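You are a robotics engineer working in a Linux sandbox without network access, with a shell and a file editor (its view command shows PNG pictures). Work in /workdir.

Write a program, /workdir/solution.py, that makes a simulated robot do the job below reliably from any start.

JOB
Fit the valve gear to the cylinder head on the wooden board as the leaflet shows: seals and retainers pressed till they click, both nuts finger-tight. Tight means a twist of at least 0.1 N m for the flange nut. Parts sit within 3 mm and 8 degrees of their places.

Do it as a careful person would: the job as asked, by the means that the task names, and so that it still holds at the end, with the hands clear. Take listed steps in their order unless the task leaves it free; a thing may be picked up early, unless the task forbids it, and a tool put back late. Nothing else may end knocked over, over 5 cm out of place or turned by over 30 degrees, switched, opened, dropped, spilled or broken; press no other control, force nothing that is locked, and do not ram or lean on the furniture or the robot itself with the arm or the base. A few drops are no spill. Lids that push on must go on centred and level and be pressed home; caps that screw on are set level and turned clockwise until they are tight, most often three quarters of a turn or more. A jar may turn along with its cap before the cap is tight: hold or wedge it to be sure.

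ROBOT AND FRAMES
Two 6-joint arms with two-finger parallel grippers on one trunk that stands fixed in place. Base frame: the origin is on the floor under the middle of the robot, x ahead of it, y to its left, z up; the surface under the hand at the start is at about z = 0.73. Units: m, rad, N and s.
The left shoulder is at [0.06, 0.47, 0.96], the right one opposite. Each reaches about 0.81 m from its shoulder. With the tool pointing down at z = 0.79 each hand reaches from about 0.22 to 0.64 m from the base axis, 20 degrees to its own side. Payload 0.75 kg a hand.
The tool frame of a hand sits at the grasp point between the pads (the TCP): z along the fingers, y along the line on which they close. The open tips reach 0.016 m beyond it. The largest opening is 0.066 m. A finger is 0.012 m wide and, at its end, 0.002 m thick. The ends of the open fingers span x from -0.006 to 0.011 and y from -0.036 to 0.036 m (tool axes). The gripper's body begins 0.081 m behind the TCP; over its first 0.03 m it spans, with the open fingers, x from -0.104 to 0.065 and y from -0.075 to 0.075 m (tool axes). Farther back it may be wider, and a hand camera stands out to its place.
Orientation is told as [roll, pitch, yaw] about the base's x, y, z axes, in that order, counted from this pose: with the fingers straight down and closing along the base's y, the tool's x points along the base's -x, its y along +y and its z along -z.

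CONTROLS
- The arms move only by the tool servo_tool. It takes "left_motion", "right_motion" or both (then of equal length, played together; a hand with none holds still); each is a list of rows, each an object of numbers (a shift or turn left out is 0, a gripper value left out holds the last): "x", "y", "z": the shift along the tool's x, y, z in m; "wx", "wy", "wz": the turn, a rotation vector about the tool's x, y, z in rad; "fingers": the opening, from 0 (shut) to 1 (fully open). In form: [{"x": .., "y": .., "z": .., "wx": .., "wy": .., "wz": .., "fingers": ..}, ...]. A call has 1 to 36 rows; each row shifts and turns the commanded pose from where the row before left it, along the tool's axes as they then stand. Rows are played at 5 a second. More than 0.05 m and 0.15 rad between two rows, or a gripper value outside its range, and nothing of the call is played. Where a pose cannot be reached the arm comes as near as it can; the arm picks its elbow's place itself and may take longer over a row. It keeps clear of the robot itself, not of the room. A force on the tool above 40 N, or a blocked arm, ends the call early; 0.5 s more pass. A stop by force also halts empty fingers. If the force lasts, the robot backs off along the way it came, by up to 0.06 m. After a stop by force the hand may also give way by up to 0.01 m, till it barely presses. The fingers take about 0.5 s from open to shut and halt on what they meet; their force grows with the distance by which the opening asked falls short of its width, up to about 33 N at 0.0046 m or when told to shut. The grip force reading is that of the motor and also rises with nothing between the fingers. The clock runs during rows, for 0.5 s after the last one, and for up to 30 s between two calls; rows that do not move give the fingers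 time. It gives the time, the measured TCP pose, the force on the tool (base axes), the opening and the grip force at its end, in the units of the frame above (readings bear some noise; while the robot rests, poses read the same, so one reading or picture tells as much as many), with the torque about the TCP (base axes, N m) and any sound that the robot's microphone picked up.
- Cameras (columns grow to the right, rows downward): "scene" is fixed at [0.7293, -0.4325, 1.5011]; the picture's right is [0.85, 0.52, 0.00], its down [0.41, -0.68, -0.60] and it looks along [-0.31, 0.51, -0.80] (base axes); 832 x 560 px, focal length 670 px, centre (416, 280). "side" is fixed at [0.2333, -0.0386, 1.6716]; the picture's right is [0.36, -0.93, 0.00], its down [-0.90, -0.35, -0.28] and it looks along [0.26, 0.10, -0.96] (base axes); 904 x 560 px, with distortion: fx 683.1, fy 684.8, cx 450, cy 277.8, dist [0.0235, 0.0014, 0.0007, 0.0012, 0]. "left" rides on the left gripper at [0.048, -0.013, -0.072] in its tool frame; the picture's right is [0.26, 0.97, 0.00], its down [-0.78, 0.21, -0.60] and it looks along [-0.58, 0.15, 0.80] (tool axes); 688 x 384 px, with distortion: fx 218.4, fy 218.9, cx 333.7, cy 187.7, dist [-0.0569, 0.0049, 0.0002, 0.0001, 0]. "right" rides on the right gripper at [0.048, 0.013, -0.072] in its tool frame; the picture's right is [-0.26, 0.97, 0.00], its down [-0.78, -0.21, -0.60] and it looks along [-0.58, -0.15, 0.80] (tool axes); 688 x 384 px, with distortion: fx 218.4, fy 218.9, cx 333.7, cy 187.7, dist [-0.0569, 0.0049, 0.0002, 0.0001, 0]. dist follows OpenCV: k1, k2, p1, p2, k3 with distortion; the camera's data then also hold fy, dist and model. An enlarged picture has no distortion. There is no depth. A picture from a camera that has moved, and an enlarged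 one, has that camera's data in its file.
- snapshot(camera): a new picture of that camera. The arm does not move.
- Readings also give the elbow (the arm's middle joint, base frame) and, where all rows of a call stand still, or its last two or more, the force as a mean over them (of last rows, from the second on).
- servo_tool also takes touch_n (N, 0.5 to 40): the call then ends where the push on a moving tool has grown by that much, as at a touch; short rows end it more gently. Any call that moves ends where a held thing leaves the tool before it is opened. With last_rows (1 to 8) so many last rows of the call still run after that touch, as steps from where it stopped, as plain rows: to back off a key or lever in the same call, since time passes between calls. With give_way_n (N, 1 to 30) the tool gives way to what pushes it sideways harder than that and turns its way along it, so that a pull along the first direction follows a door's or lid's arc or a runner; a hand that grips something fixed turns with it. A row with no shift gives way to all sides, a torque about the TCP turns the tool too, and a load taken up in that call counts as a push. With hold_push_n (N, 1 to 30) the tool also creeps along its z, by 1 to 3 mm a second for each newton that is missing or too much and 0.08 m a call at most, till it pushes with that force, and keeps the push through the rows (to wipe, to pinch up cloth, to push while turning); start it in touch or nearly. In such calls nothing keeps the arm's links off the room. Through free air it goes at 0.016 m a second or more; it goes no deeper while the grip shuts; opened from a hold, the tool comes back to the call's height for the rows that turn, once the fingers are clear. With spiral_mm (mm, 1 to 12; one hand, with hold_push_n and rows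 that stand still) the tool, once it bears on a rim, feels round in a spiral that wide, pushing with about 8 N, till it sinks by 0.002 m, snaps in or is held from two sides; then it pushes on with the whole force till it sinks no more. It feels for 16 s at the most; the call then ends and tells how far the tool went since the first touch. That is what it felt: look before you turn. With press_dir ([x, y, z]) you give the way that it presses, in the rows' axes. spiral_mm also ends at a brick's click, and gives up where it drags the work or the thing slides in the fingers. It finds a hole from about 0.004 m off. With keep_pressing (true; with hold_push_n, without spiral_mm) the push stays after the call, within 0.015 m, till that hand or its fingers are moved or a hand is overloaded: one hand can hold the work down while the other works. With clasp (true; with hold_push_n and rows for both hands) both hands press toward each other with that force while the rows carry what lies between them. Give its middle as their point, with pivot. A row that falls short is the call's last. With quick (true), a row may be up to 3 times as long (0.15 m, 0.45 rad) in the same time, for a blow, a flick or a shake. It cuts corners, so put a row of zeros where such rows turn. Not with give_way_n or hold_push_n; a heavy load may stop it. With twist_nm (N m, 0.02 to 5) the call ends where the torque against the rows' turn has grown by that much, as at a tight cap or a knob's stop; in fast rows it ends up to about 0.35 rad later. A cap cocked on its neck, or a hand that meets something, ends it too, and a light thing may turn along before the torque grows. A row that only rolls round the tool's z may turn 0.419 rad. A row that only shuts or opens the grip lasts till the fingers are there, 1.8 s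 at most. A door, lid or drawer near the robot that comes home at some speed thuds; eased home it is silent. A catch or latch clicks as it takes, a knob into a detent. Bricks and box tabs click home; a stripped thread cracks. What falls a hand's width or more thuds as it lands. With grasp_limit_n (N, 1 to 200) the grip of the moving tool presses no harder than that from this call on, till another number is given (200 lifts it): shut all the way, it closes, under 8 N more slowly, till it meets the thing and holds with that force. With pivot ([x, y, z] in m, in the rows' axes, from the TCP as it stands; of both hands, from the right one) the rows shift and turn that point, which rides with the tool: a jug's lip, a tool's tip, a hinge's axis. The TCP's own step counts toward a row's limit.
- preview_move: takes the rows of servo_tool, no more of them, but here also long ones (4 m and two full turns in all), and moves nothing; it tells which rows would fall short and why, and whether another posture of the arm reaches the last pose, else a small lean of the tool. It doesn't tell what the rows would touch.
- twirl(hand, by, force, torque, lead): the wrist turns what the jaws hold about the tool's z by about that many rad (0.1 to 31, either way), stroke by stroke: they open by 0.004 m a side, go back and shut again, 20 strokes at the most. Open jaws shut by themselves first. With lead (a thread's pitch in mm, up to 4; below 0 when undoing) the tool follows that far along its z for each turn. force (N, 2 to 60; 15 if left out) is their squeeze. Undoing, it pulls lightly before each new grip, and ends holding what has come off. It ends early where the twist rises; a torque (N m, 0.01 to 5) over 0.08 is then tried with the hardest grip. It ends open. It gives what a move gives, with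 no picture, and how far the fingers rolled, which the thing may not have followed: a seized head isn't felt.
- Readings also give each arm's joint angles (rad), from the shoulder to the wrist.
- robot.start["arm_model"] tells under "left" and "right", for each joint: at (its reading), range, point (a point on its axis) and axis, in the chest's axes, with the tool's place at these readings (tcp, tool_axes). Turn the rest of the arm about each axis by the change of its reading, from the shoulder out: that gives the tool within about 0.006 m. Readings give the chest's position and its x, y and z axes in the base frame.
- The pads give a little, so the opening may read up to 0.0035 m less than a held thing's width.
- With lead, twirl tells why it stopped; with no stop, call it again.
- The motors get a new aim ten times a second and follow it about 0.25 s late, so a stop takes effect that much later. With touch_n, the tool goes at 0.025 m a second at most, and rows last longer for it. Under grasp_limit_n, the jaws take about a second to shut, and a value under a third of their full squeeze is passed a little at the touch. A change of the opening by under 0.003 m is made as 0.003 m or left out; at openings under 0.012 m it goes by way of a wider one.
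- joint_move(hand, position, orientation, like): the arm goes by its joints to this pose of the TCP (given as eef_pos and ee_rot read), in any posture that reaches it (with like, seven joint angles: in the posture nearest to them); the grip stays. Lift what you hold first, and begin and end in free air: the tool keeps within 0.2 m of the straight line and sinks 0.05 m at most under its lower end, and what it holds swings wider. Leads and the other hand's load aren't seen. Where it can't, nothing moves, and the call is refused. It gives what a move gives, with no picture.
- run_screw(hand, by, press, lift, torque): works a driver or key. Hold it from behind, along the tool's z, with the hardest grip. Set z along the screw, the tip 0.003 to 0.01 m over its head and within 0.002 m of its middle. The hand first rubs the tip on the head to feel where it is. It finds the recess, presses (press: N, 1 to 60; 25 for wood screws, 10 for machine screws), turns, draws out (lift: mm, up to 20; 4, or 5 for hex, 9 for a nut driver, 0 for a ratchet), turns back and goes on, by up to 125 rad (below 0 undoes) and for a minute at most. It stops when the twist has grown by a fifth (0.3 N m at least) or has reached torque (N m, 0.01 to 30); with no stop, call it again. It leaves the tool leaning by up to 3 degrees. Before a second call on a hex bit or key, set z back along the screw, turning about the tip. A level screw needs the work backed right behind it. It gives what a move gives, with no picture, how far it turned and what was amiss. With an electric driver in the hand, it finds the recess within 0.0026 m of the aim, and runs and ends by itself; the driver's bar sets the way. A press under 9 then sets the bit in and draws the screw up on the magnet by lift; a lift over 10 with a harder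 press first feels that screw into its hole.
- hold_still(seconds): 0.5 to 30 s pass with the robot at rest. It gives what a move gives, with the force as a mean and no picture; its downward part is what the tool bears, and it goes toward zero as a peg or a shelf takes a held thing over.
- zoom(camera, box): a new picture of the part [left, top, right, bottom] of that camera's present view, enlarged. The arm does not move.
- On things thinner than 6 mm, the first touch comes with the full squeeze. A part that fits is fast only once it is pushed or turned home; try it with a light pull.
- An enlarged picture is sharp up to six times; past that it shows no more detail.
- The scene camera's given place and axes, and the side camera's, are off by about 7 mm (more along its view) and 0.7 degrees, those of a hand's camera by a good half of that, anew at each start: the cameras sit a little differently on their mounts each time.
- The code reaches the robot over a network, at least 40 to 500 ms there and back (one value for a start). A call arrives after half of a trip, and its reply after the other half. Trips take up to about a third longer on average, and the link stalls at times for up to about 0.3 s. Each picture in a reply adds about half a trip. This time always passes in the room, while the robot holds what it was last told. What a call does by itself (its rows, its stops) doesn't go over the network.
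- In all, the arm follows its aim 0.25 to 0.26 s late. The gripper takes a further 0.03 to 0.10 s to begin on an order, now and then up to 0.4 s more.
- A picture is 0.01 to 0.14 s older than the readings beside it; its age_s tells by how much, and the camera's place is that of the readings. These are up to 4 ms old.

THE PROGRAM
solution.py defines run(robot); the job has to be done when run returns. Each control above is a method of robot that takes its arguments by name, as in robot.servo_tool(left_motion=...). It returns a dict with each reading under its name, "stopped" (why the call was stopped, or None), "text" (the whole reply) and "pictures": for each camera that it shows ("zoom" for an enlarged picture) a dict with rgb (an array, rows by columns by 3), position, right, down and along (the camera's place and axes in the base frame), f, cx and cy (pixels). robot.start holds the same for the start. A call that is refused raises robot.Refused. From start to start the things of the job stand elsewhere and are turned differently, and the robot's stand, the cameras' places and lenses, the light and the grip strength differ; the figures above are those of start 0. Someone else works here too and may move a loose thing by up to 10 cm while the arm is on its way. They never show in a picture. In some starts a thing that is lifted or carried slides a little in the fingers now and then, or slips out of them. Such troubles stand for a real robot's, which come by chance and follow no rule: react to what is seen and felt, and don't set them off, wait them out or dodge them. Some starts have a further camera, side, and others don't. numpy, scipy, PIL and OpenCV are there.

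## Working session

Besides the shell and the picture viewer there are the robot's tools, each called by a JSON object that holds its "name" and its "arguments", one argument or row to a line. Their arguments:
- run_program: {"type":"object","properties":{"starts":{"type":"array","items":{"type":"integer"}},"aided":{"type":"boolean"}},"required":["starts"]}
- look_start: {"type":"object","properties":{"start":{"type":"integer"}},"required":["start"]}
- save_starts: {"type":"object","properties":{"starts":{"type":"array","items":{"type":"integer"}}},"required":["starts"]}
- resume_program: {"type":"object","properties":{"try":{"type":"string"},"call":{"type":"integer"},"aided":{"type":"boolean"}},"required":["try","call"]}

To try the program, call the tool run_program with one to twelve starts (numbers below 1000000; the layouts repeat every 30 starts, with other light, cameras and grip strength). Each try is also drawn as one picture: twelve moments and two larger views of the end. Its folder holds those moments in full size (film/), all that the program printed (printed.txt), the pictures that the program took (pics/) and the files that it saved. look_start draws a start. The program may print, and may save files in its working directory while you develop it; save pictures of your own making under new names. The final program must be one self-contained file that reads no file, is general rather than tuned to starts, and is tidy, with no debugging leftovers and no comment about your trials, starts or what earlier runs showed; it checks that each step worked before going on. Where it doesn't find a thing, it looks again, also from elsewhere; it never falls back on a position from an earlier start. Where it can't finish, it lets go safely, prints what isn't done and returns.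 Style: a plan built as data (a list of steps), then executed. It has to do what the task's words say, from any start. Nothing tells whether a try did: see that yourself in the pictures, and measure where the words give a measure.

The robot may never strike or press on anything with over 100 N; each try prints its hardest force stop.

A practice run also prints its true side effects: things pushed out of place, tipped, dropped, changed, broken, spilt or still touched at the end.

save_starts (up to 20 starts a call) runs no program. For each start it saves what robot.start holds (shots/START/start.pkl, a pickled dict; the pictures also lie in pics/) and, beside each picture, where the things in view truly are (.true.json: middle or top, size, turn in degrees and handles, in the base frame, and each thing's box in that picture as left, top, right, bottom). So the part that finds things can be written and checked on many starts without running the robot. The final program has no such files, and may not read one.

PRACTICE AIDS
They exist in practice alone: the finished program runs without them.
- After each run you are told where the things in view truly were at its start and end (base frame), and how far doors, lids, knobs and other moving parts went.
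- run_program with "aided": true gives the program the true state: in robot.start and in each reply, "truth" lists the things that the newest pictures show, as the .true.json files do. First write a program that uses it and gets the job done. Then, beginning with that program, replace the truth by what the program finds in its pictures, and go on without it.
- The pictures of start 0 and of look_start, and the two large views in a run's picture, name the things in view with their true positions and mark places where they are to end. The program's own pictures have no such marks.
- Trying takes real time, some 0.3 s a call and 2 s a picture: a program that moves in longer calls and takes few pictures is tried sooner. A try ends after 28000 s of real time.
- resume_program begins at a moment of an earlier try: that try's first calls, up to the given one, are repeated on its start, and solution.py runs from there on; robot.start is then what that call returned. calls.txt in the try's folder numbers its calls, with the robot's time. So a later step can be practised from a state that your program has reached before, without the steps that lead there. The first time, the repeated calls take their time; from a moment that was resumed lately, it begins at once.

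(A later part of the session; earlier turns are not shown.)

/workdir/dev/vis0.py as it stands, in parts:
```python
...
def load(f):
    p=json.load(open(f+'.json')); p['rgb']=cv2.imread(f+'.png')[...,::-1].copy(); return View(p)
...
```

View /workdir/v/a.png

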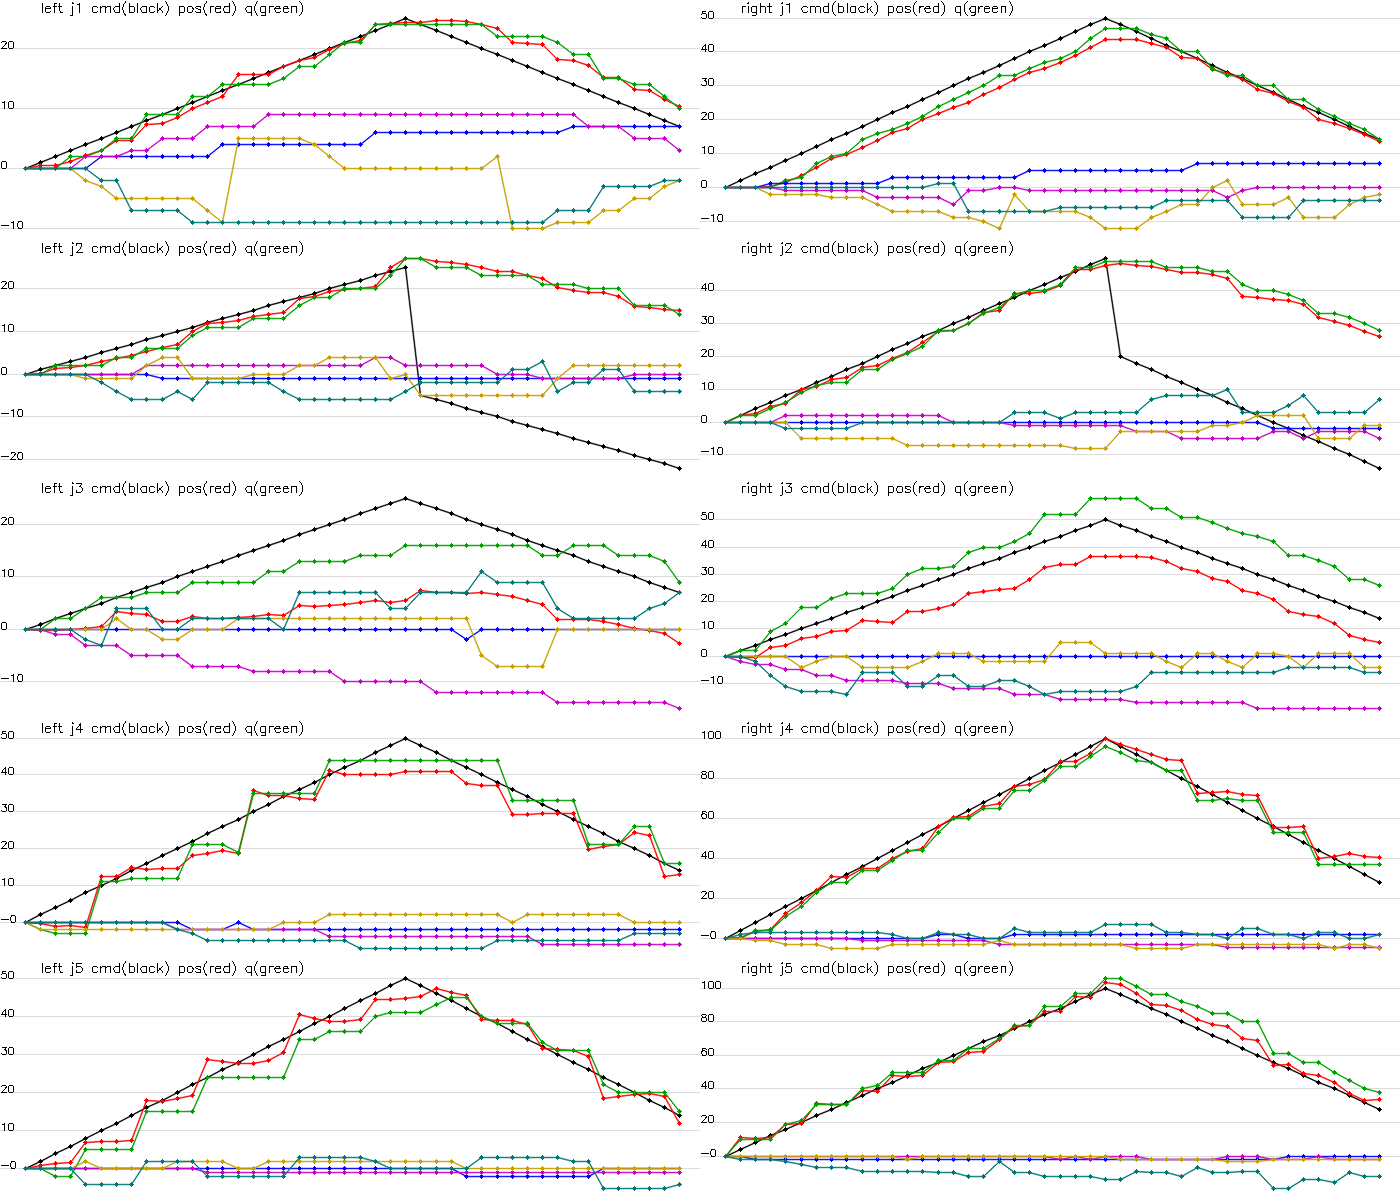

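```bash
cd /workdir; ls; ls dev; ls runs; cat dev/base.py; cat dev/arm0.py
```

```text
dev
pics
runs
shots
solution.py
start0
v
arm0.py
base.py
cal.pkl
cal2.pkl
e1.py
e2.py
e3.py
e4.py
e5.py
head.pkl
headm.py
mont.py
mount.pkl
plot.py
poses.pkl
t1.py
t2.py
t3.py
t4.py
t5.py
t6.py
t7.py
t8.py
t9.py
vis0.py
003_start0
004_start1
005_start0
006_start0
007_start1
007_start12
007_start24
008_start1
008_start2
009_start1
import numpy as np, cv2, pickle, time
from scipy.spatial.transform import Rotation as Rot
np.set_printoptions(precision=4, suppress=True, linewidth=200)
R0=np.diag([-1.,1,-1])
def rv(v): return Rot.from_rotvec(v).as_matrix()
def logR(R): return Rot.from_matrix(R).as_rotvec()
def rpy(a): return Rot.from_euler('xyz',a).as_matrix()@R0
def tool(az,tilt,roll=0): return rv([0,0,az])@rv([0,-tilt,0])@R0@rv([0,0,roll])
class Kin:
    J=[0,1,3,4,5,6]
    def __init__(s,start,hand):
        m=start['arm_model'][hand]
        s.at=np.array(m['at'])[s.J]; s.rng=np.array(m['range'])[s.J]
        s.pt=np.array(m['point'])[s.J]+start['chest position']; s.ax=np.array(m['axis'])[s.J]
        s.ax/=np.linalg.norm(s.ax,axis=1)[:,None]
        s.p=np.array(m['tcp'])+start['chest position']
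        u,_,v=np.linalg.svd(np.array(m['tool_axes']).T); s.R=u@v
    def fk(s,q,jac=False):
        R=np.eye(3);t=np.zeros(3);A=[];P=[]
        for a,c,d in zip(s.ax,s.pt,q-s.at):
            A.append(R@a);P.append(R@c+t)
            r=cv2.Rodrigues(a*d)[0]; t=t+R@(c-r@c); R=R@r
        p=R@s.p+t
        if jac:
            A=np.array(A);return p,R@s.R,np.vstack([np.cross(A,p-np.array(P)).T,A.T])
        return p,R@s.R
    def ik(s,p,R,q):
        q=q.copy()
        for i in range(100):
            a,B,J=s.fk(q,True); e=np.r_[p-a,logR(R@B.T)]
            if np.abs(e).max()<1e-7: break
            d=np.linalg.solve(J.T@J+1e-6*np.eye(6),J.T@e); d*=min(1,0.3/np.abs(d).max())
            q=np.clip(q+d,s.rng[:,0],s.rng[:,1])
        return q,np.linalg.norm(e[:3])
class Arm:
    def __init__(s,robot,hand):
        s.robot=robot; s.h=hand; s.k=Kin(robot.start,hand); s.read(robot.start); s.cp,s.cR=s.p.copy(),s.R.copy(); s.log=[]
    def read(s,r):
        h=s.h; s.r=r; s.p=np.array(r[h+'_eef_pos']); s.R=rpy(r[h+'_ee_rot']); s.q=np.array(r[h+'_joint angles'])[Kin.J]
        s.F=np.array(r[h+'_contact_force']); s.w=r[h+'_grip_width']
    def rows(s,p,R,v=0.02,w=0.1):
        d=p-s.cp; a=logR(R@s.cR.T); n=int(max(1,np.ceil(np.linalg.norm(d)/v),np.ceil(np.linalg.norm(a)/w)))
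        out=[]
        for i in range(n):
            t=s.cR.T@d/n; u=s.cR.T@a/n
            out.append(dict(zip(('x','y','z','wx','wy','wz'),map(float,np.r_[t,u]))))
            s.cR=rv(a/n)@s.cR
        s.cp=p.copy(); return out
    def go(s,p,R,v=0.02,still=2,fingers=None,**kw):
        rows=s.rows(np.array(p,float),R,v)+[{'x':0.0}]*still
        if fingers is not None: rows[0]=dict(rows[0],fingers=fingers)
        r=s.robot.servo_tool(**{s.h+'_motion':rows},**kw); s.read(r)
        qc=s.k.ik(s.cp,s.cR,s.q)[0]
        s.log.append((r['t'],s.cp.copy(),s.cR.copy(),s.p,s.R,s.q,s.F))
        return r
```

```bash
cd /workdir; cat dev/vis0.py; cat dev/headm.py; cat dev/e3.py
```

```text
import numpy as np, cv2, json
from scipy import ndimage
from base import *
class View:
    def __init__(s,pic):
        s.rgb=pic['rgb']; s.f=float(pic['f']); s.c=np.array([pic['cx'],pic['cy']],float)
        u,_,v=np.linalg.svd(np.c_[pic['right'],pic['down'],pic['along']]); s.R=u@v; s.p=np.array(pic['position'],float)
        s.R0,s.p0=s.R.copy(),s.p.copy()
        s.img=s.rgb.astype(np.float32); s._g={}
    def project(s,P):
        d=(P-s.p)@s.R; return s.c+s.f*d[...,:2]/d[...,2:]-0.5
    def ray(s,u):
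        u=np.atleast_2d(u); return np.c_[(u+0.5-s.c)/s.f,np.ones(len(u))]@s.R.T
    def on_plane(s,u,z):
        d=s.ray(u); return s.p+d*((z-s.p[2])/d[:,2])[:,None]
    def grad(s,sig):
        if sig not in s._g:
            b=cv2.GaussianBlur(s.img,(0,0),sig)
            s._g[sig]=(cv2.Sobel(b,-1,1,0,ksize=1)/2,cv2.Sobel(b,-1,0,1,ksize=1)/2)
        return s._g[sig]
    def profile(s,u,n,L,sig=1.0,step=0.5):
        o=np.arange(-L,L+1e-6,step); gx,gy=s.grad(sig); t=np.c_[-n[:,1],n[:,0]]; G=0
        for a in (-2,0,2):
            m=(u[:,None]+a*t[:,None]+o[None,:,None]*n[:,None]).astype(np.float32)
            G=G+cv2.remap(gx,m,None,cv2.INTER_LINEAR)*n[:,0,None,None]+cv2.remap(gy,m,None,cv2.INTER_LINEAR)*n[:,1,None,None]
        return o,np.linalg.norm(G,axis=2)/3
    def match(s,u,n,L,sig=1.0):
        o,g=s.profile(u,n,L,sig)
        pk=(g[:,1:-1]>=g[:,:-2])&(g[:,1:-1]>g[:,2:])
        sc=np.where(pk,g[:,1:-1]/(g[:,1:-1]+6),0)*np.exp(-0.5*(o[1:-1]/(L*.6))**2)
        i=sc.argmax(1)+1; k=np.arange(len(u)); a,b,c=g[k,i-1],g[k,i],g[k,i+1]
        d=o[i]+0.5*0.5*(a-c)/np.minimum(a-2*b+c,-1e-6)
        ok=(sc.max(1)>0)&(b>2.5)
        return np.where(ok,d,0),np.where(ok,b/(b+6),0)
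def load(f):
    p=json.load(open(f+'.json')); p['rgb']=cv2.imread(f+'.png')[...,::-1].copy(); return View(p)
def hidden(P,C,solids,eps=1e-4):
    """solids: rows x,y,r0,z0,r1,z1 (upright frusta)"""
    S=np.asarray(solids)[None]; D=(C-P)[:,None]; P=P[:,None]
    x,y,r0,z0,r1,z1=[S[...,i] for i in range(6)]
    dz=np.where(np.abs(D[...,2])<1e-9,1e-9,D[...,2])
    ta,tb=(z0+eps-P[...,2])/dz,(z1-eps-P[...,2])/dz
    lo,hi=np.maximum(np.minimum(ta,tb),0),np.minimum(np.maximum(ta,tb),1)
    k=(r1-r0)/(z1-z0); a=r0-eps+k*(P[...,2]-z0); b=k*dz
    px,py=P[...,0]-x,P[...,1]-y
    A=D[...,0]**2+D[...,1]**2-b*b; B=px*D[...,0]+py*D[...,1]-a*b; Cc=px*px+py*py-a*a
    f=lambda t:A*t*t+2*B*t+Cc
    m=np.minimum(np.minimum(f(lo),f(hi)),f(np.clip(-B/np.where(A>1e-12,A,1e-12),lo,np.maximum(hi,lo))))
    return ((hi>lo)&(m<0)).any(1)
def circle(x,y,r,z,n):
    a=(np.arange(n)+.5)*2*np.pi/n; c,s=np.cos(a),np.sin(a)
    return np.c_[x+r*c,y+r*s,z+0*a],np.c_[-s,c,0*a]
def limbs(C,x,y,r0,z0,r1,z1,n):
    k=(r1-r0)/(z1-z0); rho=np.hypot(C[0]-x,C[1]-y); phi=np.arctan2(C[1]-y,C[0]-x)
    h=np.arccos(np.clip((r0+k*(C[2]-z0))/rho,-1,1)); t=(np.arange(n)+.5)/n; P=[];T=[]
    for a in (phi+h,phi-h):
        r=r0+t*(r1-r0); P.append(np.c_[x+r*np.cos(a),y+r*np.sin(a),z0+t*(z1-z0)]); T.append(np.tile([k*np.cos(a),k*np.sin(a),1],(n,1)))
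    return np.vstack(P),np.vstack(T)
def normals(v,P,T):
    u=v.project(P); t=v.project(P+1e-5*T)-u; t/=np.linalg.norm(t,axis=1)[:,None]+1e-12
    return u,np.c_[-t[:,1],t[:,0]]
def inside(v,u,m=4):
    h,w=v.rgb.shape[:2]; return (u[:,0]>m)&(u[:,0]<w-m)&(u[:,1]>m)&(u[:,1]<h-m)
def draw(v,P,scale=1,im=None,col=(0,0,255)):
    if im is None: im=cv2.resize(v.rgb[...,::-1],None,fx=scale,fy=scale,interpolation=cv2.INTER_CUBIC)
    for u in (v.project(P)+.5)*scale-.5:
        if np.abs(u).max()<5000: cv2.circle(im,(int(round(u[0]*8)),int(round(u[1]*8))),7,col,-1,cv2.LINE_AA,3)
    return im
def polyline(V,z,step):
    V=np.asarray(V,float); P=[];T=[]
    for a,b,n in zip(V[:-1],V[1:],step):
        t=(np.arange(n)+.5)/n; P.append(np.c_[a+t[:,None]*(b-a),z+0*t]); T.append(np.tile(np.r_[(b-a)/np.linalg.norm(b-a),0],(n,1)))
    return np.vstack(P),np.vstack(T)
def field(v,k,sig=1.0):
    b=cv2.GaussianBlur(cv2.resize(v.img,None,fx=1/k,fy=1/k,interpolation=cv2.INTER_AREA),(0,0),0.6)
    gx,gy=cv2.Sobel(b,-1,1,0)/8,cv2.Sobel(b,-1,0,1)/8
    A,B,m=(gx*gx-gy*gy).sum(2),(2*gx*gy).sum(2),(gx*gx+gy*gy).sum(2)
    return cv2.GaussianBlur(np.dstack([A,B])/(m+100)[...,None],(0,0),sig)
def shift_scores(F,u,n,span):
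    pad=span+1; h,w=F.shape[:2]; u=np.rint(u).astype(int)
    ok=(u[:,0]>=0)&(u[:,0]<w)&(u[:,1]>=0)&(u[:,1]<h); K=np.zeros((h,w,2),np.float32)
    np.add.at(K,(u[ok,1],u[ok,0]),np.c_[n[:,0]**2-n[:,1]**2,2*n[:,0]*n[:,1]][ok])
    return cv2.matchTemplate(cv2.copyMakeBorder(F,span,span,span,span,0),K,cv2.TM_CCORR)/len(u)
def move_cam(v,x):
    v.p=v.p+x[:3]; v.R=rv(x[3:])@v.R
def jac_pt(v,P,n):
    d=(P-v.p)@v.R; g=np.c_[n,-(n*d[:,:2]).sum(1)/d[:,2]]*(v.f/d[:,2])[:,None]; return g@v.R.T
def refine(v,edges,Ls=(10,7,5,3,2,2),sp=0.01,sr=0.05):
    for L in Ls:
        P,T=edges(v.p); u,n=normals(v,P,T); ok=inside(v,u); P,u,n=P[ok],u[ok],n[ok]
        if len(P)<20: return 0,0
        d,w=v.match(u,n,L,1.0 if L<6 else 1.5); g=jac_pt(v,P,n); J=-np.c_[g,np.cross(P-v.p,g)]; x=np.zeros(6)
        for c in (L*.7,L*.45,L*.3,L*.25):
            W=w/(1+((d-J@x)/c)**2)**2; x=np.linalg.solve(J.T@(W[:,None]*J)+np.diag([(c/sp)**2]*3+[(c/sr)**2]*3),J.T@(W*d))
        move_cam(v,x)
    r=d-J@x; return (w*np.exp(-r*r/2)).sum()/len(ok),np.sqrt((W*r*r).sum()/W.sum())
def search(v,edges,centre,dp=0.012,ang=0.16,top=5):
    k=max(1.,v.f*0.0012/np.linalg.norm(v.p-centre)); F=field(v,k); span=int(v.f*ang/k); p0,R0_=v.p.copy(),v.R.copy(); c=[]
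    for o in np.array(np.meshgrid(*[(-1,0,1)]*3)).reshape(3,-1).T*dp:
        p=p0+o; a,b=centre-p0,centre-p; a/=np.linalg.norm(a); b/=np.linalg.norm(b); P,T=edges(p)
        for roll in (-.07,0,.07):
            v.p,v.R=p,rv(b*roll)@rv(np.cross(a,b))@R0_; u,n=normals(v,P,T); S=shift_scores(F,(u+.5)/k-.5,n,span)
            j,i=np.unravel_index(S.argmax(),S.shape); d=v.ray(v.project(centre)+k*np.array([i-span,j-span]))[0]; d/=np.linalg.norm(d)
            c.append((S.max(),p,rv(np.cross(d,b))@v.R))
    c.sort(key=lambda t:-t[0]); res=[]
    for s,v.p,v.R in c[:top]:
        q=refine(v,edges,(14,10,10,7,7,5,3,2,2)); res.append((q,s,v.p,v.R))
    q,s,v.p,v.R=max(res,key=lambda t:t[0]); return q,s,[round(r[0][0],2) for r in res]
from vis0 import *
H0=dict(sx=24,sy=32,gr=5.2,gh=14,gc=1.0,gcz=1.2,sr=2.7,sh=46,sc=.7,scz=1.2,p0=10,p1=8.3,ph=39,tr=3.8,th=4.2,tz=61,tt=73,tc=1.1,tcz=2,rh=4,rw=3.3,ly=52.8,lw=7,ll=23,
 y0=-50.3,x1=28,x2=35,y2=-48.9,x3=41.5,y3=-44.5,x4=46.3,y4=-37.5,x5=48,y5=-30,y6=20,x7=47,y7=29,x8=42.5,y8=52,x9=39.5,y9=60,x10=35,y10=63.7,x11=29,y11=65.5)
def rim(m):
    V=np.array([(0,m['y0']),(m['x1'],m['y0']),(m['x2'],m['y2']),(m['x3'],m['y3']),(m['x4'],m['y4']),(m['x5'],m['y5']),(m['x5'],m['y6']),(m['x7'],m['y7']),(m['x8'],m['y8']),(m['x9'],m['y9']),(m['x10'],m['y10']),(m['x11'],m['y11']),(0,m['y11'])])
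    return np.vstack([V,V[::-1][1:]*[-1,1]])
RN=[9,3,3,3,3,16,3,8,3,2,2,9]; RN=RN+RN[::-1]
def head_edges(m,C,keep=None):
    m={k:v*1e-3 for k,v in m.items()}; E=[];S=[]
    for x in (-m['sx'],m['sx']):
        s=[(x,0,m['gr'],0,m['gr'],m['gh']-m['gcz']),(x,0,m['gr'],m['gh']-m['gcz'],m['gr']-m['gc'],m['gh']),(x,0,m['sr'],m['gh'],m['sr'],m['sh']-m['scz']),(x,0,m['sr'],m['sh']-m['scz'],m['sr']-m['sc'],m['sh'])]; S+=s
        E+=[limbs(C,*s[0],6),limbs(C,*s[2],12),circle(x,0,m['gr'],0,16),circle(x,0,m['gr']-m['gc'],m['gh'],16),circle(x,0,m['sr'],m['gh'],10),circle(x,0,m['sr']-m['sc'],m['sh'],10)]
    for y in (-m['sy'],m['sy']):
        s=[(0,y,m['p0'],0,m['p1'],m['ph']),(0,y,m['tr'],m['ph'],m['tr'],m['tz']),(0,y,m['th'],m['tz'],m['th'],m['tt']-m['tcz']),(0,y,m['th'],m['tt']-m['tcz'],m['th']-m['tc'],m['tt'])]; S+=s
        E+=[limbs(C,*s[0],14),limbs(C,*s[1],10),limbs(C,*s[2],4),circle(0,y,m['p0'],0,24),circle(0,y,m['p1'],m['ph'],24),circle(0,y,m['tr'],m['ph'],12),circle(0,y,m['th'],m['tz'],12),circle(0,y,m['th']-m['tc'],m['tt'],12)]
    P,T=polyline(rim(m),m['rh'],RN); N=np.c_[-T[:,1],T[:,0],0*T[:,0]]; E+=[(P,T),(P+N*m['rw'],T)]
    a=np.linspace(-np.pi/2,np.pi/2,7); V=np.c_[m['ll']+m['lw']*np.cos(a),m['lw']*np.sin(a)]; V=np.vstack([V,-V,V[:1]])+[0,m['ly']]
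    Ps,Ts=polyline(V,0,[1]*6+[12]+[1]*6+[12]); E+=[(P+N*m['rw']-[0,0,m['rh']],T),(Ps,Ts)]
    ok=np.ones(sum(len(e[0]) for e in E),bool); k=len(Ps)
    ok[-k-len(P):-k]=((C-P)*N).sum(1)>0.25*np.linalg.norm(C-P,axis=1)
    P=np.vstack([e[0] for e in E]);T=np.vstack([e[1] for e in E])
    if keep is None: keep=ok&~hidden(P,C,S)
    return P[keep],T[keep],keep
def proj(c,P):
    d=np.atleast_2d(P)-c['position']; x=d@c['right']/(d@c['along']); y=d@c['down']/(d@c['along'])
    if 'dist' in c:
        k=c['dist']; r=x*x+y*y; s=1+k[0]*r+k[1]*r*r; x,y=x*s,y*s
    return np.c_[c['cx']+c['f']*x,c['cy']+c.get('fy',c['f'])*y]
LOG=[]
def zm(robot,cam,P,half,A=None,tag=''):
    c=dict(robot.start['pictures'][cam])
    if A:
        R=A.R@rpy(robot.start[cam+'_ee_rot']).T
        c['position']=A.p+R@(c['position']-robot.start[cam+'_eef_pos'])
        for k in('right','down','along'): c[k]=R@c[k]
    u=proj(c,P)[0]; h,w=c['rgb'].shape[:2]; a=half*w/h
    u=np.clip(u,[a,half],[w-a,h-half])
    r=robot.zoom(camera=cam,box=[int(u[0]-a),int(u[1]-half),int(u[0]+a),int(u[1]+half)])
    LOG.append(dict(r=r,cam=cam,tag=tag,P=P,cmd=(A.cp.copy(),A.cR.copy()) if A else None))
def run(robot):
    L=Arm(robot,'left'); Rr=Arm(robot,'right'); rng=np.random.default_rng(1)
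    H=np.array([.541,.016,.83])
    for A,sg in((Rr,-1),(L,1)): A.go([.28,.33*sg,1.0],tool(-sg*.5,.2))
    for c in ('scene','side'):
        zm(robot,c,H,55,tag='head')
        for P in ([.53,.16,.755],[.53,-.14,.755]): zm(robot,c,P,62,tag='parts')
    for A,sg in((Rr,-1),(L,1)):
        A.go([.40,.2*sg,.98],tool(-sg*.7,.5))
        for az,d,zz,t in ((45,.03,.92,30),(15,.03,.91,40),(70,.035,.91,40),(53,-.015,.92,35),(45,0.0,.97,25),(30,.09,.90,15),(40,.12,.95,0),(60,.08,.88,30),(10,.08,.87,35)):
            a=-sg*np.radians(az); A.go(H*[1,1,0]-d*np.array([np.cos(a),np.sin(a),0])+[0,0,zz],tool(a,np.radians(t)))
            zm(robot,A.h,H,90,A,'head')
        a=-sg*.75; p0=H*[1,1,0]-.02*np.array([np.cos(a),np.sin(a),0])+[0,0,.925]; A.go(A.cp+[0,0,.06],A.cR); A.go(p0,tool(a,.55))
        side=np.array([-np.sin(a),np.cos(a),0]); fw=np.array([np.cos(a),np.sin(a),0])
        for o in [side*s for s in (.008,.004,.002,0,-.004,0,.002)]+[fw*s for s in (.008,.002,-.008)]:
            A.go(p0+o,A.cR); zm(robot,A.h,H,90,A,'step')
        for P in ([.479,.015+sg*.135,.75],[.536,.015+sg*.138,.76],[.479,.015+sg*.19,.75],[.597,.015+sg*.108,.75])+(([.595,-.168,.75],) if sg<0 else ()):
            P=np.array(P); a=np.arctan2(P[1]-sg*.47,P[0]-.06); A.go([P[0],P[1],.90],tool(a,.45))
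            A.go(P*[1,1,0]+[0,0,.835]+.015*np.array([np.cos(a),np.sin(a),0]),tool(a,.45)); zm(robot,A.h,P,65,A,'part'); A.go(A.cp+[0,0,.06],A.cR)
        A.go([.40,.2*sg,.95],tool(-sg*.7,.1))
        for f in (1,.5,.2):
            A.go(A.cp,A.cR,fingers=f,still=4); zm(robot,A.h,A.p+A.R[:,2]*.008,70,A,'finger')
        A.go([.28,.33*sg,1.0],tool(-sg*.5,.2),fingers=1)
    pickle.dump((robot.start,LOG),open('log.pkl','wb'))
```

View /workdir/start0/pics/000_scene.png

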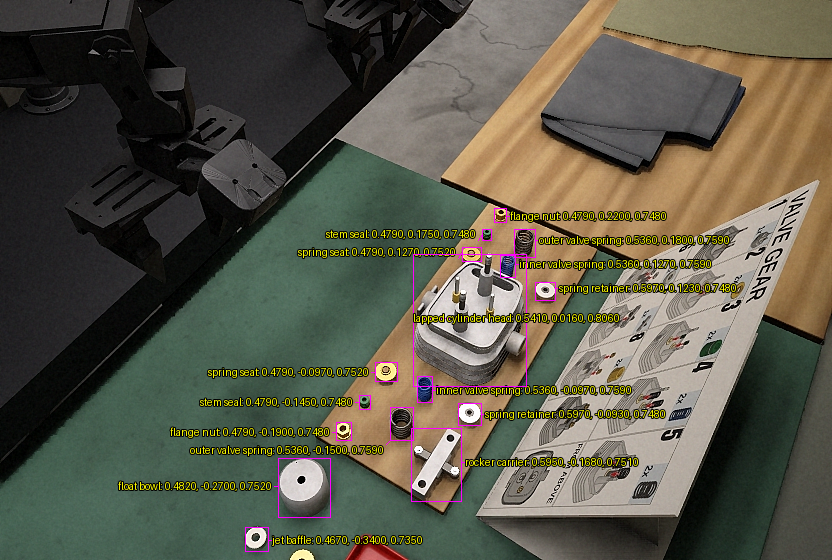

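```bash
cd /workdir; cat dev/t6.py; cat dev/t3.py; cat dev/mont.py; ls v; ls runs/007_start12 runs/007_start12/pics | head -100; cat shots/3/pics/000_scene.true.json | head -c 3000
```

```text
from base import *
from scipy.optimize import least_squares
out=pickle.load(open('/workdir/dev/cal2.pkl','rb'))
np.set_printoptions(precision=1)
def model(k,d,x):
    q=d['qr']; p,R,J=k.fk(q,True); grav=J[2]
    dq=x[:6]+np.r_[0,x[12]*grav[1]/.5,x[13]*grav[2]/.4,x[14]*grav[3]/.2,x[15]*grav[4]/.2,0]
    p2,R2=k.fk(q+dq); mp=R.T@(d['p0']-p); mR=R.T@d['R0']
    return p2+R2@(mp+x[6:9]),R2@rv(x[9:12])@mR
for flex in (1e-6,.02):
  for s,(st,D) in out.items():
    D=[d for d in D if d['q'][0]>.45]; D=[d for i,d in enumerate(D) if d['tag']=='head' or i%4==0]; K={h:Kin(st,h) for h in('left','right')}
    sig=np.r_[[.05]*6,[.004]*3,[.007]*3,[flex]*4]
    def res(x,pr=True):
        r=[]
        for d in D:
            p,R=model(K[d['h']],d,x[:16] if d['h']=='left' else x[16:32]); O=np.array([.54,.015,.798])
            H=rv([0,0,x[35]]); pm=O+x[32:35]+H@(d['p']-O); Rm=H@d['R']; e=logR(Rm@R.T)
            r.append(np.r_[(pm-p+np.cross(e,O+[0,0,.03]-pm))/1e-4,e/1e-3])
        return np.r_[np.ravel(r),x[:32]/np.r_[sig,sig],x[32:]/[.003,.003,.0005,.002]] if pr else np.array(r)
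    x=least_squares(res,np.zeros(36),x_scale=1e-3).x
    print(s,'rms .1mm/mrad',np.sqrt((res(x,False)**2).mean(0)),'head',x[32:]*1e3); print('  L',x[:16]*1e3); print('  R',x[16:32]*1e3)
from headm import *
import os,time; os.chdir('/workdir')
O=np.array([.541,.016,.797])
m=dict(H0,tt=71,tz=58.5,ly=52,y11=64.5,y10=62.7,y9=59)
V=[]
for s in (1,12,24):
    st,LOG=pickle.load(open(f'runs/007_start{s}/log.pkl','rb'))
    for i,l in enumerate(LOG):
        if l['tag'] not in('head',): continue
        v=View(l['r']['pictures']['zoom']); v.p=v.p-O; v.p0=v.p.copy(); v.far=l['cam'] in('scene','side')
        q=search(v,lambda C:head_edges(m,C)[:2],np.array([0,0,.02]),ang=.03 if v.far else .16,top=3)
        v.name=(s,i,l['cam']); v._g={}
        if q[0][0]>.3: V.append(v)
        else: print('bad',v.name,q)
keys=[k for k in m if k!='sy']
for it,L in enumerate((8,6,4,3,2.5,2,2,2)):
    A=np.eye(len(keys))*1.; b=np.zeros(len(keys)); per=[]
    for v in V:
        sc=refine(v,lambda C:head_edges(m,C)[:2],(3,2)); v.sc=sc
        P,T,keep=head_edges(m,v.p); u,n=normals(v,P,T); ok=inside(v,u); d,w=v.match(u,n,L); w=w*ok/(1+(d/(L*.35))**2)**2*(3 if v.far else 1)
        g=jac_pt(v,P,n); Jc=-np.c_[g,np.cross(P-v.p,g)]
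        Jm=np.array([((head_edges(dict(m,**{k:m[k]+.01}),v.p,keep)[0]-P)*g).sum(1)/.01 for k in keys]).T
        Hc=np.linalg.inv(Jc.T@(w[:,None]*Jc)+np.diag([1/.004**2]*3+[1/.05**2]*3)*.1); X=Jm.T@(w[:,None]*Jc)
        A+=Jm.T@(w[:,None]*Jm)-X@Hc@X.T; b+=Jm.T@(w*d)-X@Hc@(Jc.T@(w*d)); v._g={}
    x=np.linalg.solve(A,b)*1.3
    for k,e in zip(keys,x): m[k]+=e
    print(L,np.mean([v.sc for v in V],0))
m={k:round(float(v),2) for k,v in m.items()}; print(m); pickle.dump(m,open('dev/head.pkl','wb'))
for j,v in enumerate([V[0],V[1],V[2],V[5]]): cv2.imwrite(f'v/o{j}.png',draw(v,head_edges(m,v.p)[0],1.5))
import sys,cv2,numpy as np
out,cols,w=sys.argv[1],int(sys.argv[2]),int(sys.argv[3]); fs=sys.argv[4:]
g=1.0
if fs[0].startswith('g='): g=float(fs[0][2:]); fs=fs[1:]
ims=[]
for f in fs:
    im=cv2.imread(f); im=cv2.resize(im,(w,int(im.shape[0]*w/im.shape[1])),interpolation=cv2.INTER_AREA)
    if g!=1: im=(255*(im/255.)**g).astype(np.uint8)
    cv2.putText(im,f.split('/')[-1][:-4],(3,14),0,0.45,(0,255,255),1); ims.append(im)
h=max(i.shape[0] for i in ims); ims=[np.pad(i,((0,h-i.shape[0]),(0,0),(0,0))) for i in ims]
while len(ims)%cols: ims.append(ims[0]*0)
cv2.imwrite(out,np.vstack([np.hstack(ims[i:i+cols]) for i in range(0,len(ims),cols)]))
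a.png
b.png
m1.png
m2.png
o0.png
o1.png
o2.png
o3.png
o4.png
o5.png
o6.png
o7.png
o8.png
o9.png
p0.png
p1.png
p2.png
p3.png
p4.png
q0.png
q1.png
q2.png
q3.png
q4.png
q5.png
q6.png
q7.png
runs/007_start12:
calls.txt
film
film.png
log.pkl
pics
printed.txt
solution.py

runs/007_start12/pics:
000_left.json
000_left.png
000_right.json
000_right.png
000_scene.json
000_scene.png
000_side.json
000_side.png
004_zoom.json
004_zoom.png
005_zoom.json
005_zoom.png
006_zoom.json
006_zoom.png
007_zoom.json
007_zoom.png
008_zoom.json
008_zoom.png
009_zoom.json
009_zoom.png
013_zoom.json
013_zoom.png
015_zoom.json
015_zoom.png
018_zoom.json
018_zoom.png
020_zoom.json
020_zoom.png
022_zoom.json
022_zoom.png
025_zoom.json
025_zoom.png
027_zoom.json
027_zoom.png
029_zoom.json
029_zoom.png
032_zoom.json
032_zoom.png
037_zoom.json
037_zoom.png
039_zoom.json
039_zoom.png
041_zoom.json
041_zoom.png
043_zoom.json
043_zoom.png
046_zoom.json
046_zoom.png
048_zoom.json
048_zoom.png
050_zoom.json
050_zoom.png
052_zoom.json
052_zoom.png
055_zoom.json
055_zoom.png
057_zoom.json
057_zoom.png
061_zoom.json
061_zoom.png
066_zoom.json
066_zoom.png
071_zoom.json
071_zoom.png
076_zoom.json
076_zoom.png
081_zoom.json
081_zoom.png
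086_zoom.json
086_zoom.png
088_zoom.json
088_zoom.png
091_zoom.json
091_zoom.png
096_zoom.json
096_zoom.png
099_zoom.json
099_zoom.png
101_zoom.json
101_zoom.png
103_zoom.json
103_zoom.png
106_zoom.json
106_zoom.png
108_zoom.json
108_zoom.png
111_zoom.json
111_zoom.png
113_zoom.json
113_zoom.png
{"time_s": 0.0, "things": [{"name": "spring seat", "centre": [0.479, 0.127, 0.752], "size": [0.028, 0.026, 0.005], "yaw": -90.0, "tilt": 0, "foot_top_z": [0.75, 0.755], "box": [390, 396, 412, 417]}, {"name": "inner valve spring", "centre": [0.536, 0.127, 0.759], "size": [0.019, 0.018, 0.034], "yaw": -90.0, "tilt": 0, "foot_top_z": [0.742, 0.776], "box": [351, 372, 368, 397]}, {"name": "outer valve spring", "centre": [0.536, 0.18, 0.759], "size": [0.027, 0.026, 0.034], "yaw": -90.0, "tilt": 0, "foot_top_z": [0.742, 0.776], "box": [325, 405, 350, 435]}, {"name": "spring seat", "centre": [0.479, -0.097, 0.752], "size": [0.028, 0.026, 0.005], "yaw": -90.0, "tilt": 0, "foot_top_z": [0.75, 0.755], "box": [465, 265, 485, 282]}, {"name": "inner valve spring", "centre": [0.536, -0.097, 0.759], "size": [0.019, 0.018, 0.034], "yaw": -90.0, "tilt": 0, "foot_top_z": [0.742, 0.776], "box": [431, 244, 445, 267]}, {"name": "outer valve spring", "centre": [0.536, -0.15, 0.759], "size": [0.027, 0.026, 0.034], "yaw": -90.0, "tilt": 0, "foot_top_z": [0.742, 0.776], "box": [444, 216, 463, 243]}, {"name": "rocker carrier", "centre": [0.595, -0.168, 0.751], "size": [0.084, 0.059, 0.018], "yaw": -90.0, "tilt": 0, "foot_top_z": [0.742, 0.76], "box": [404, 187, 441, 236]}, {"name": "stem seal", "centre": [0.479, 0.175, 0.748], "size": [0.013, 0.012, 0.012], "yaw": -90.0, "tilt": 0, "foot_top_z": [0.742, 0.754], "box": [377, 433, 388, 447]}, {"name": "spring retainer", "centre": [0.597, 0.123, 0.748], "size":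 [0.027, 0.026, 0.012], "yaw": -90.0, "tilt": 0, "foot_top_z": [0.742, 0.753], "box": [309, 356, 331, 376]}, {"name": "flange nut", "centre": [0.479, 0.22, 0.748], "size": [0.018, 0.017, 0.012], "yaw": -90.0, "tilt": 0, "foot_top_z": [0.742, 0.754], "box": [357, 464, 372, 483]}, {"name": "stem seal", "centre": [0.479, -0.145, 0.748], "size": [0.013, 0.012, 0.012], "yaw": -90.0, "tilt": 0, "foot_top_z": [0.742, 0.754], "box": [483, 245, 493, 256]}, {"name": "spring retainer", "centre": [0.597, -0.093, 0.748], "size": [0.027, 0.026, 0.012], "yaw": -90.0, "tilt": 0, "foot_top_z": [0.742, 0.753], "box": [388, 238, 407, 255]}, {"name": "flange nut", "centre": [0.479, -0.19, 0.748], "size": [0.018, 0.017, 0.012], "yaw": -90.0, "tilt": 0, "foot_top_z": [0.742, 0.754], "box": [494, 222, 506, 236]}, {"name": "float bowl", "centre": [0.482, -0.27, 0.752], "size": [0.054, 0.054, 0.044], "yaw": -90.0, "tilt": 0, "foot_top_z": [0.73, 0.774], "box": [500, 169, 537, 213]}, {"name": "jet baffle", "centre": [0.467, -0.34, 0.735], "size": [0.023, 0.022, 0.01], "yaw": -90.0, "tilt": 0, "foot_top_z": [0.73, 0.74]}, {"name": "lapped cylinder head", "centre": [0.541, 0.016, 0.806], "size": [0.146, 0.143, 0.128], "yaw": -90.0, "tilt": 0, "foot_top_z": [0.742, 0.87], "box": [344, 243, 454, 374]}]}
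```

```bash
cd /workdir; python3 - <<'E'
import pickle,cv2
st,LOG=pickle.load(open('runs/007_start12/log.pkl','rb'))
fs=[]
for i,l in enumerate(LOG):
    if l['tag'] in('part','finger'):
        f=f'v/L{i}.png'; cv2.imwrite(f,l['r']['pictures']['zoom']['rgb'][...,::-1]); fs.append(f); print(i,l['tag'],l['cam'],l['r']['pictures']['zoom']['rgb'].shape,l['r']['pictures']['zoom']['f'])
import os
os.system('python3 dev/mont.py v/m1.png 3 640 g=0.7 '+' '.join(fs[:9]))
E
```

```text
25 part right (382, 688, 3) 584.6
26 part right (382, 688, 3) 578.2
27 part right (382, 688, 3) 583.3
28 part right (382, 688, 3) 567.0
29 part right (382, 688, 3) 564.3
30 finger right (382, 688, 3) 581.5
31 finger right (382, 688, 3) 581.5
32 finger right (382, 688, 3) 581.5
52 part left (382, 688, 3) 583.7
53 part left (382, 688, 3) 583.7
54 part left (382, 688, 3) 583.7
55 part left (382, 688, 3) 583.7
56 finger left (382, 688, 3) 581.5
57 finger left (382, 688, 3) 581.5
58 finger left (382, 688, 3) 581.5
```

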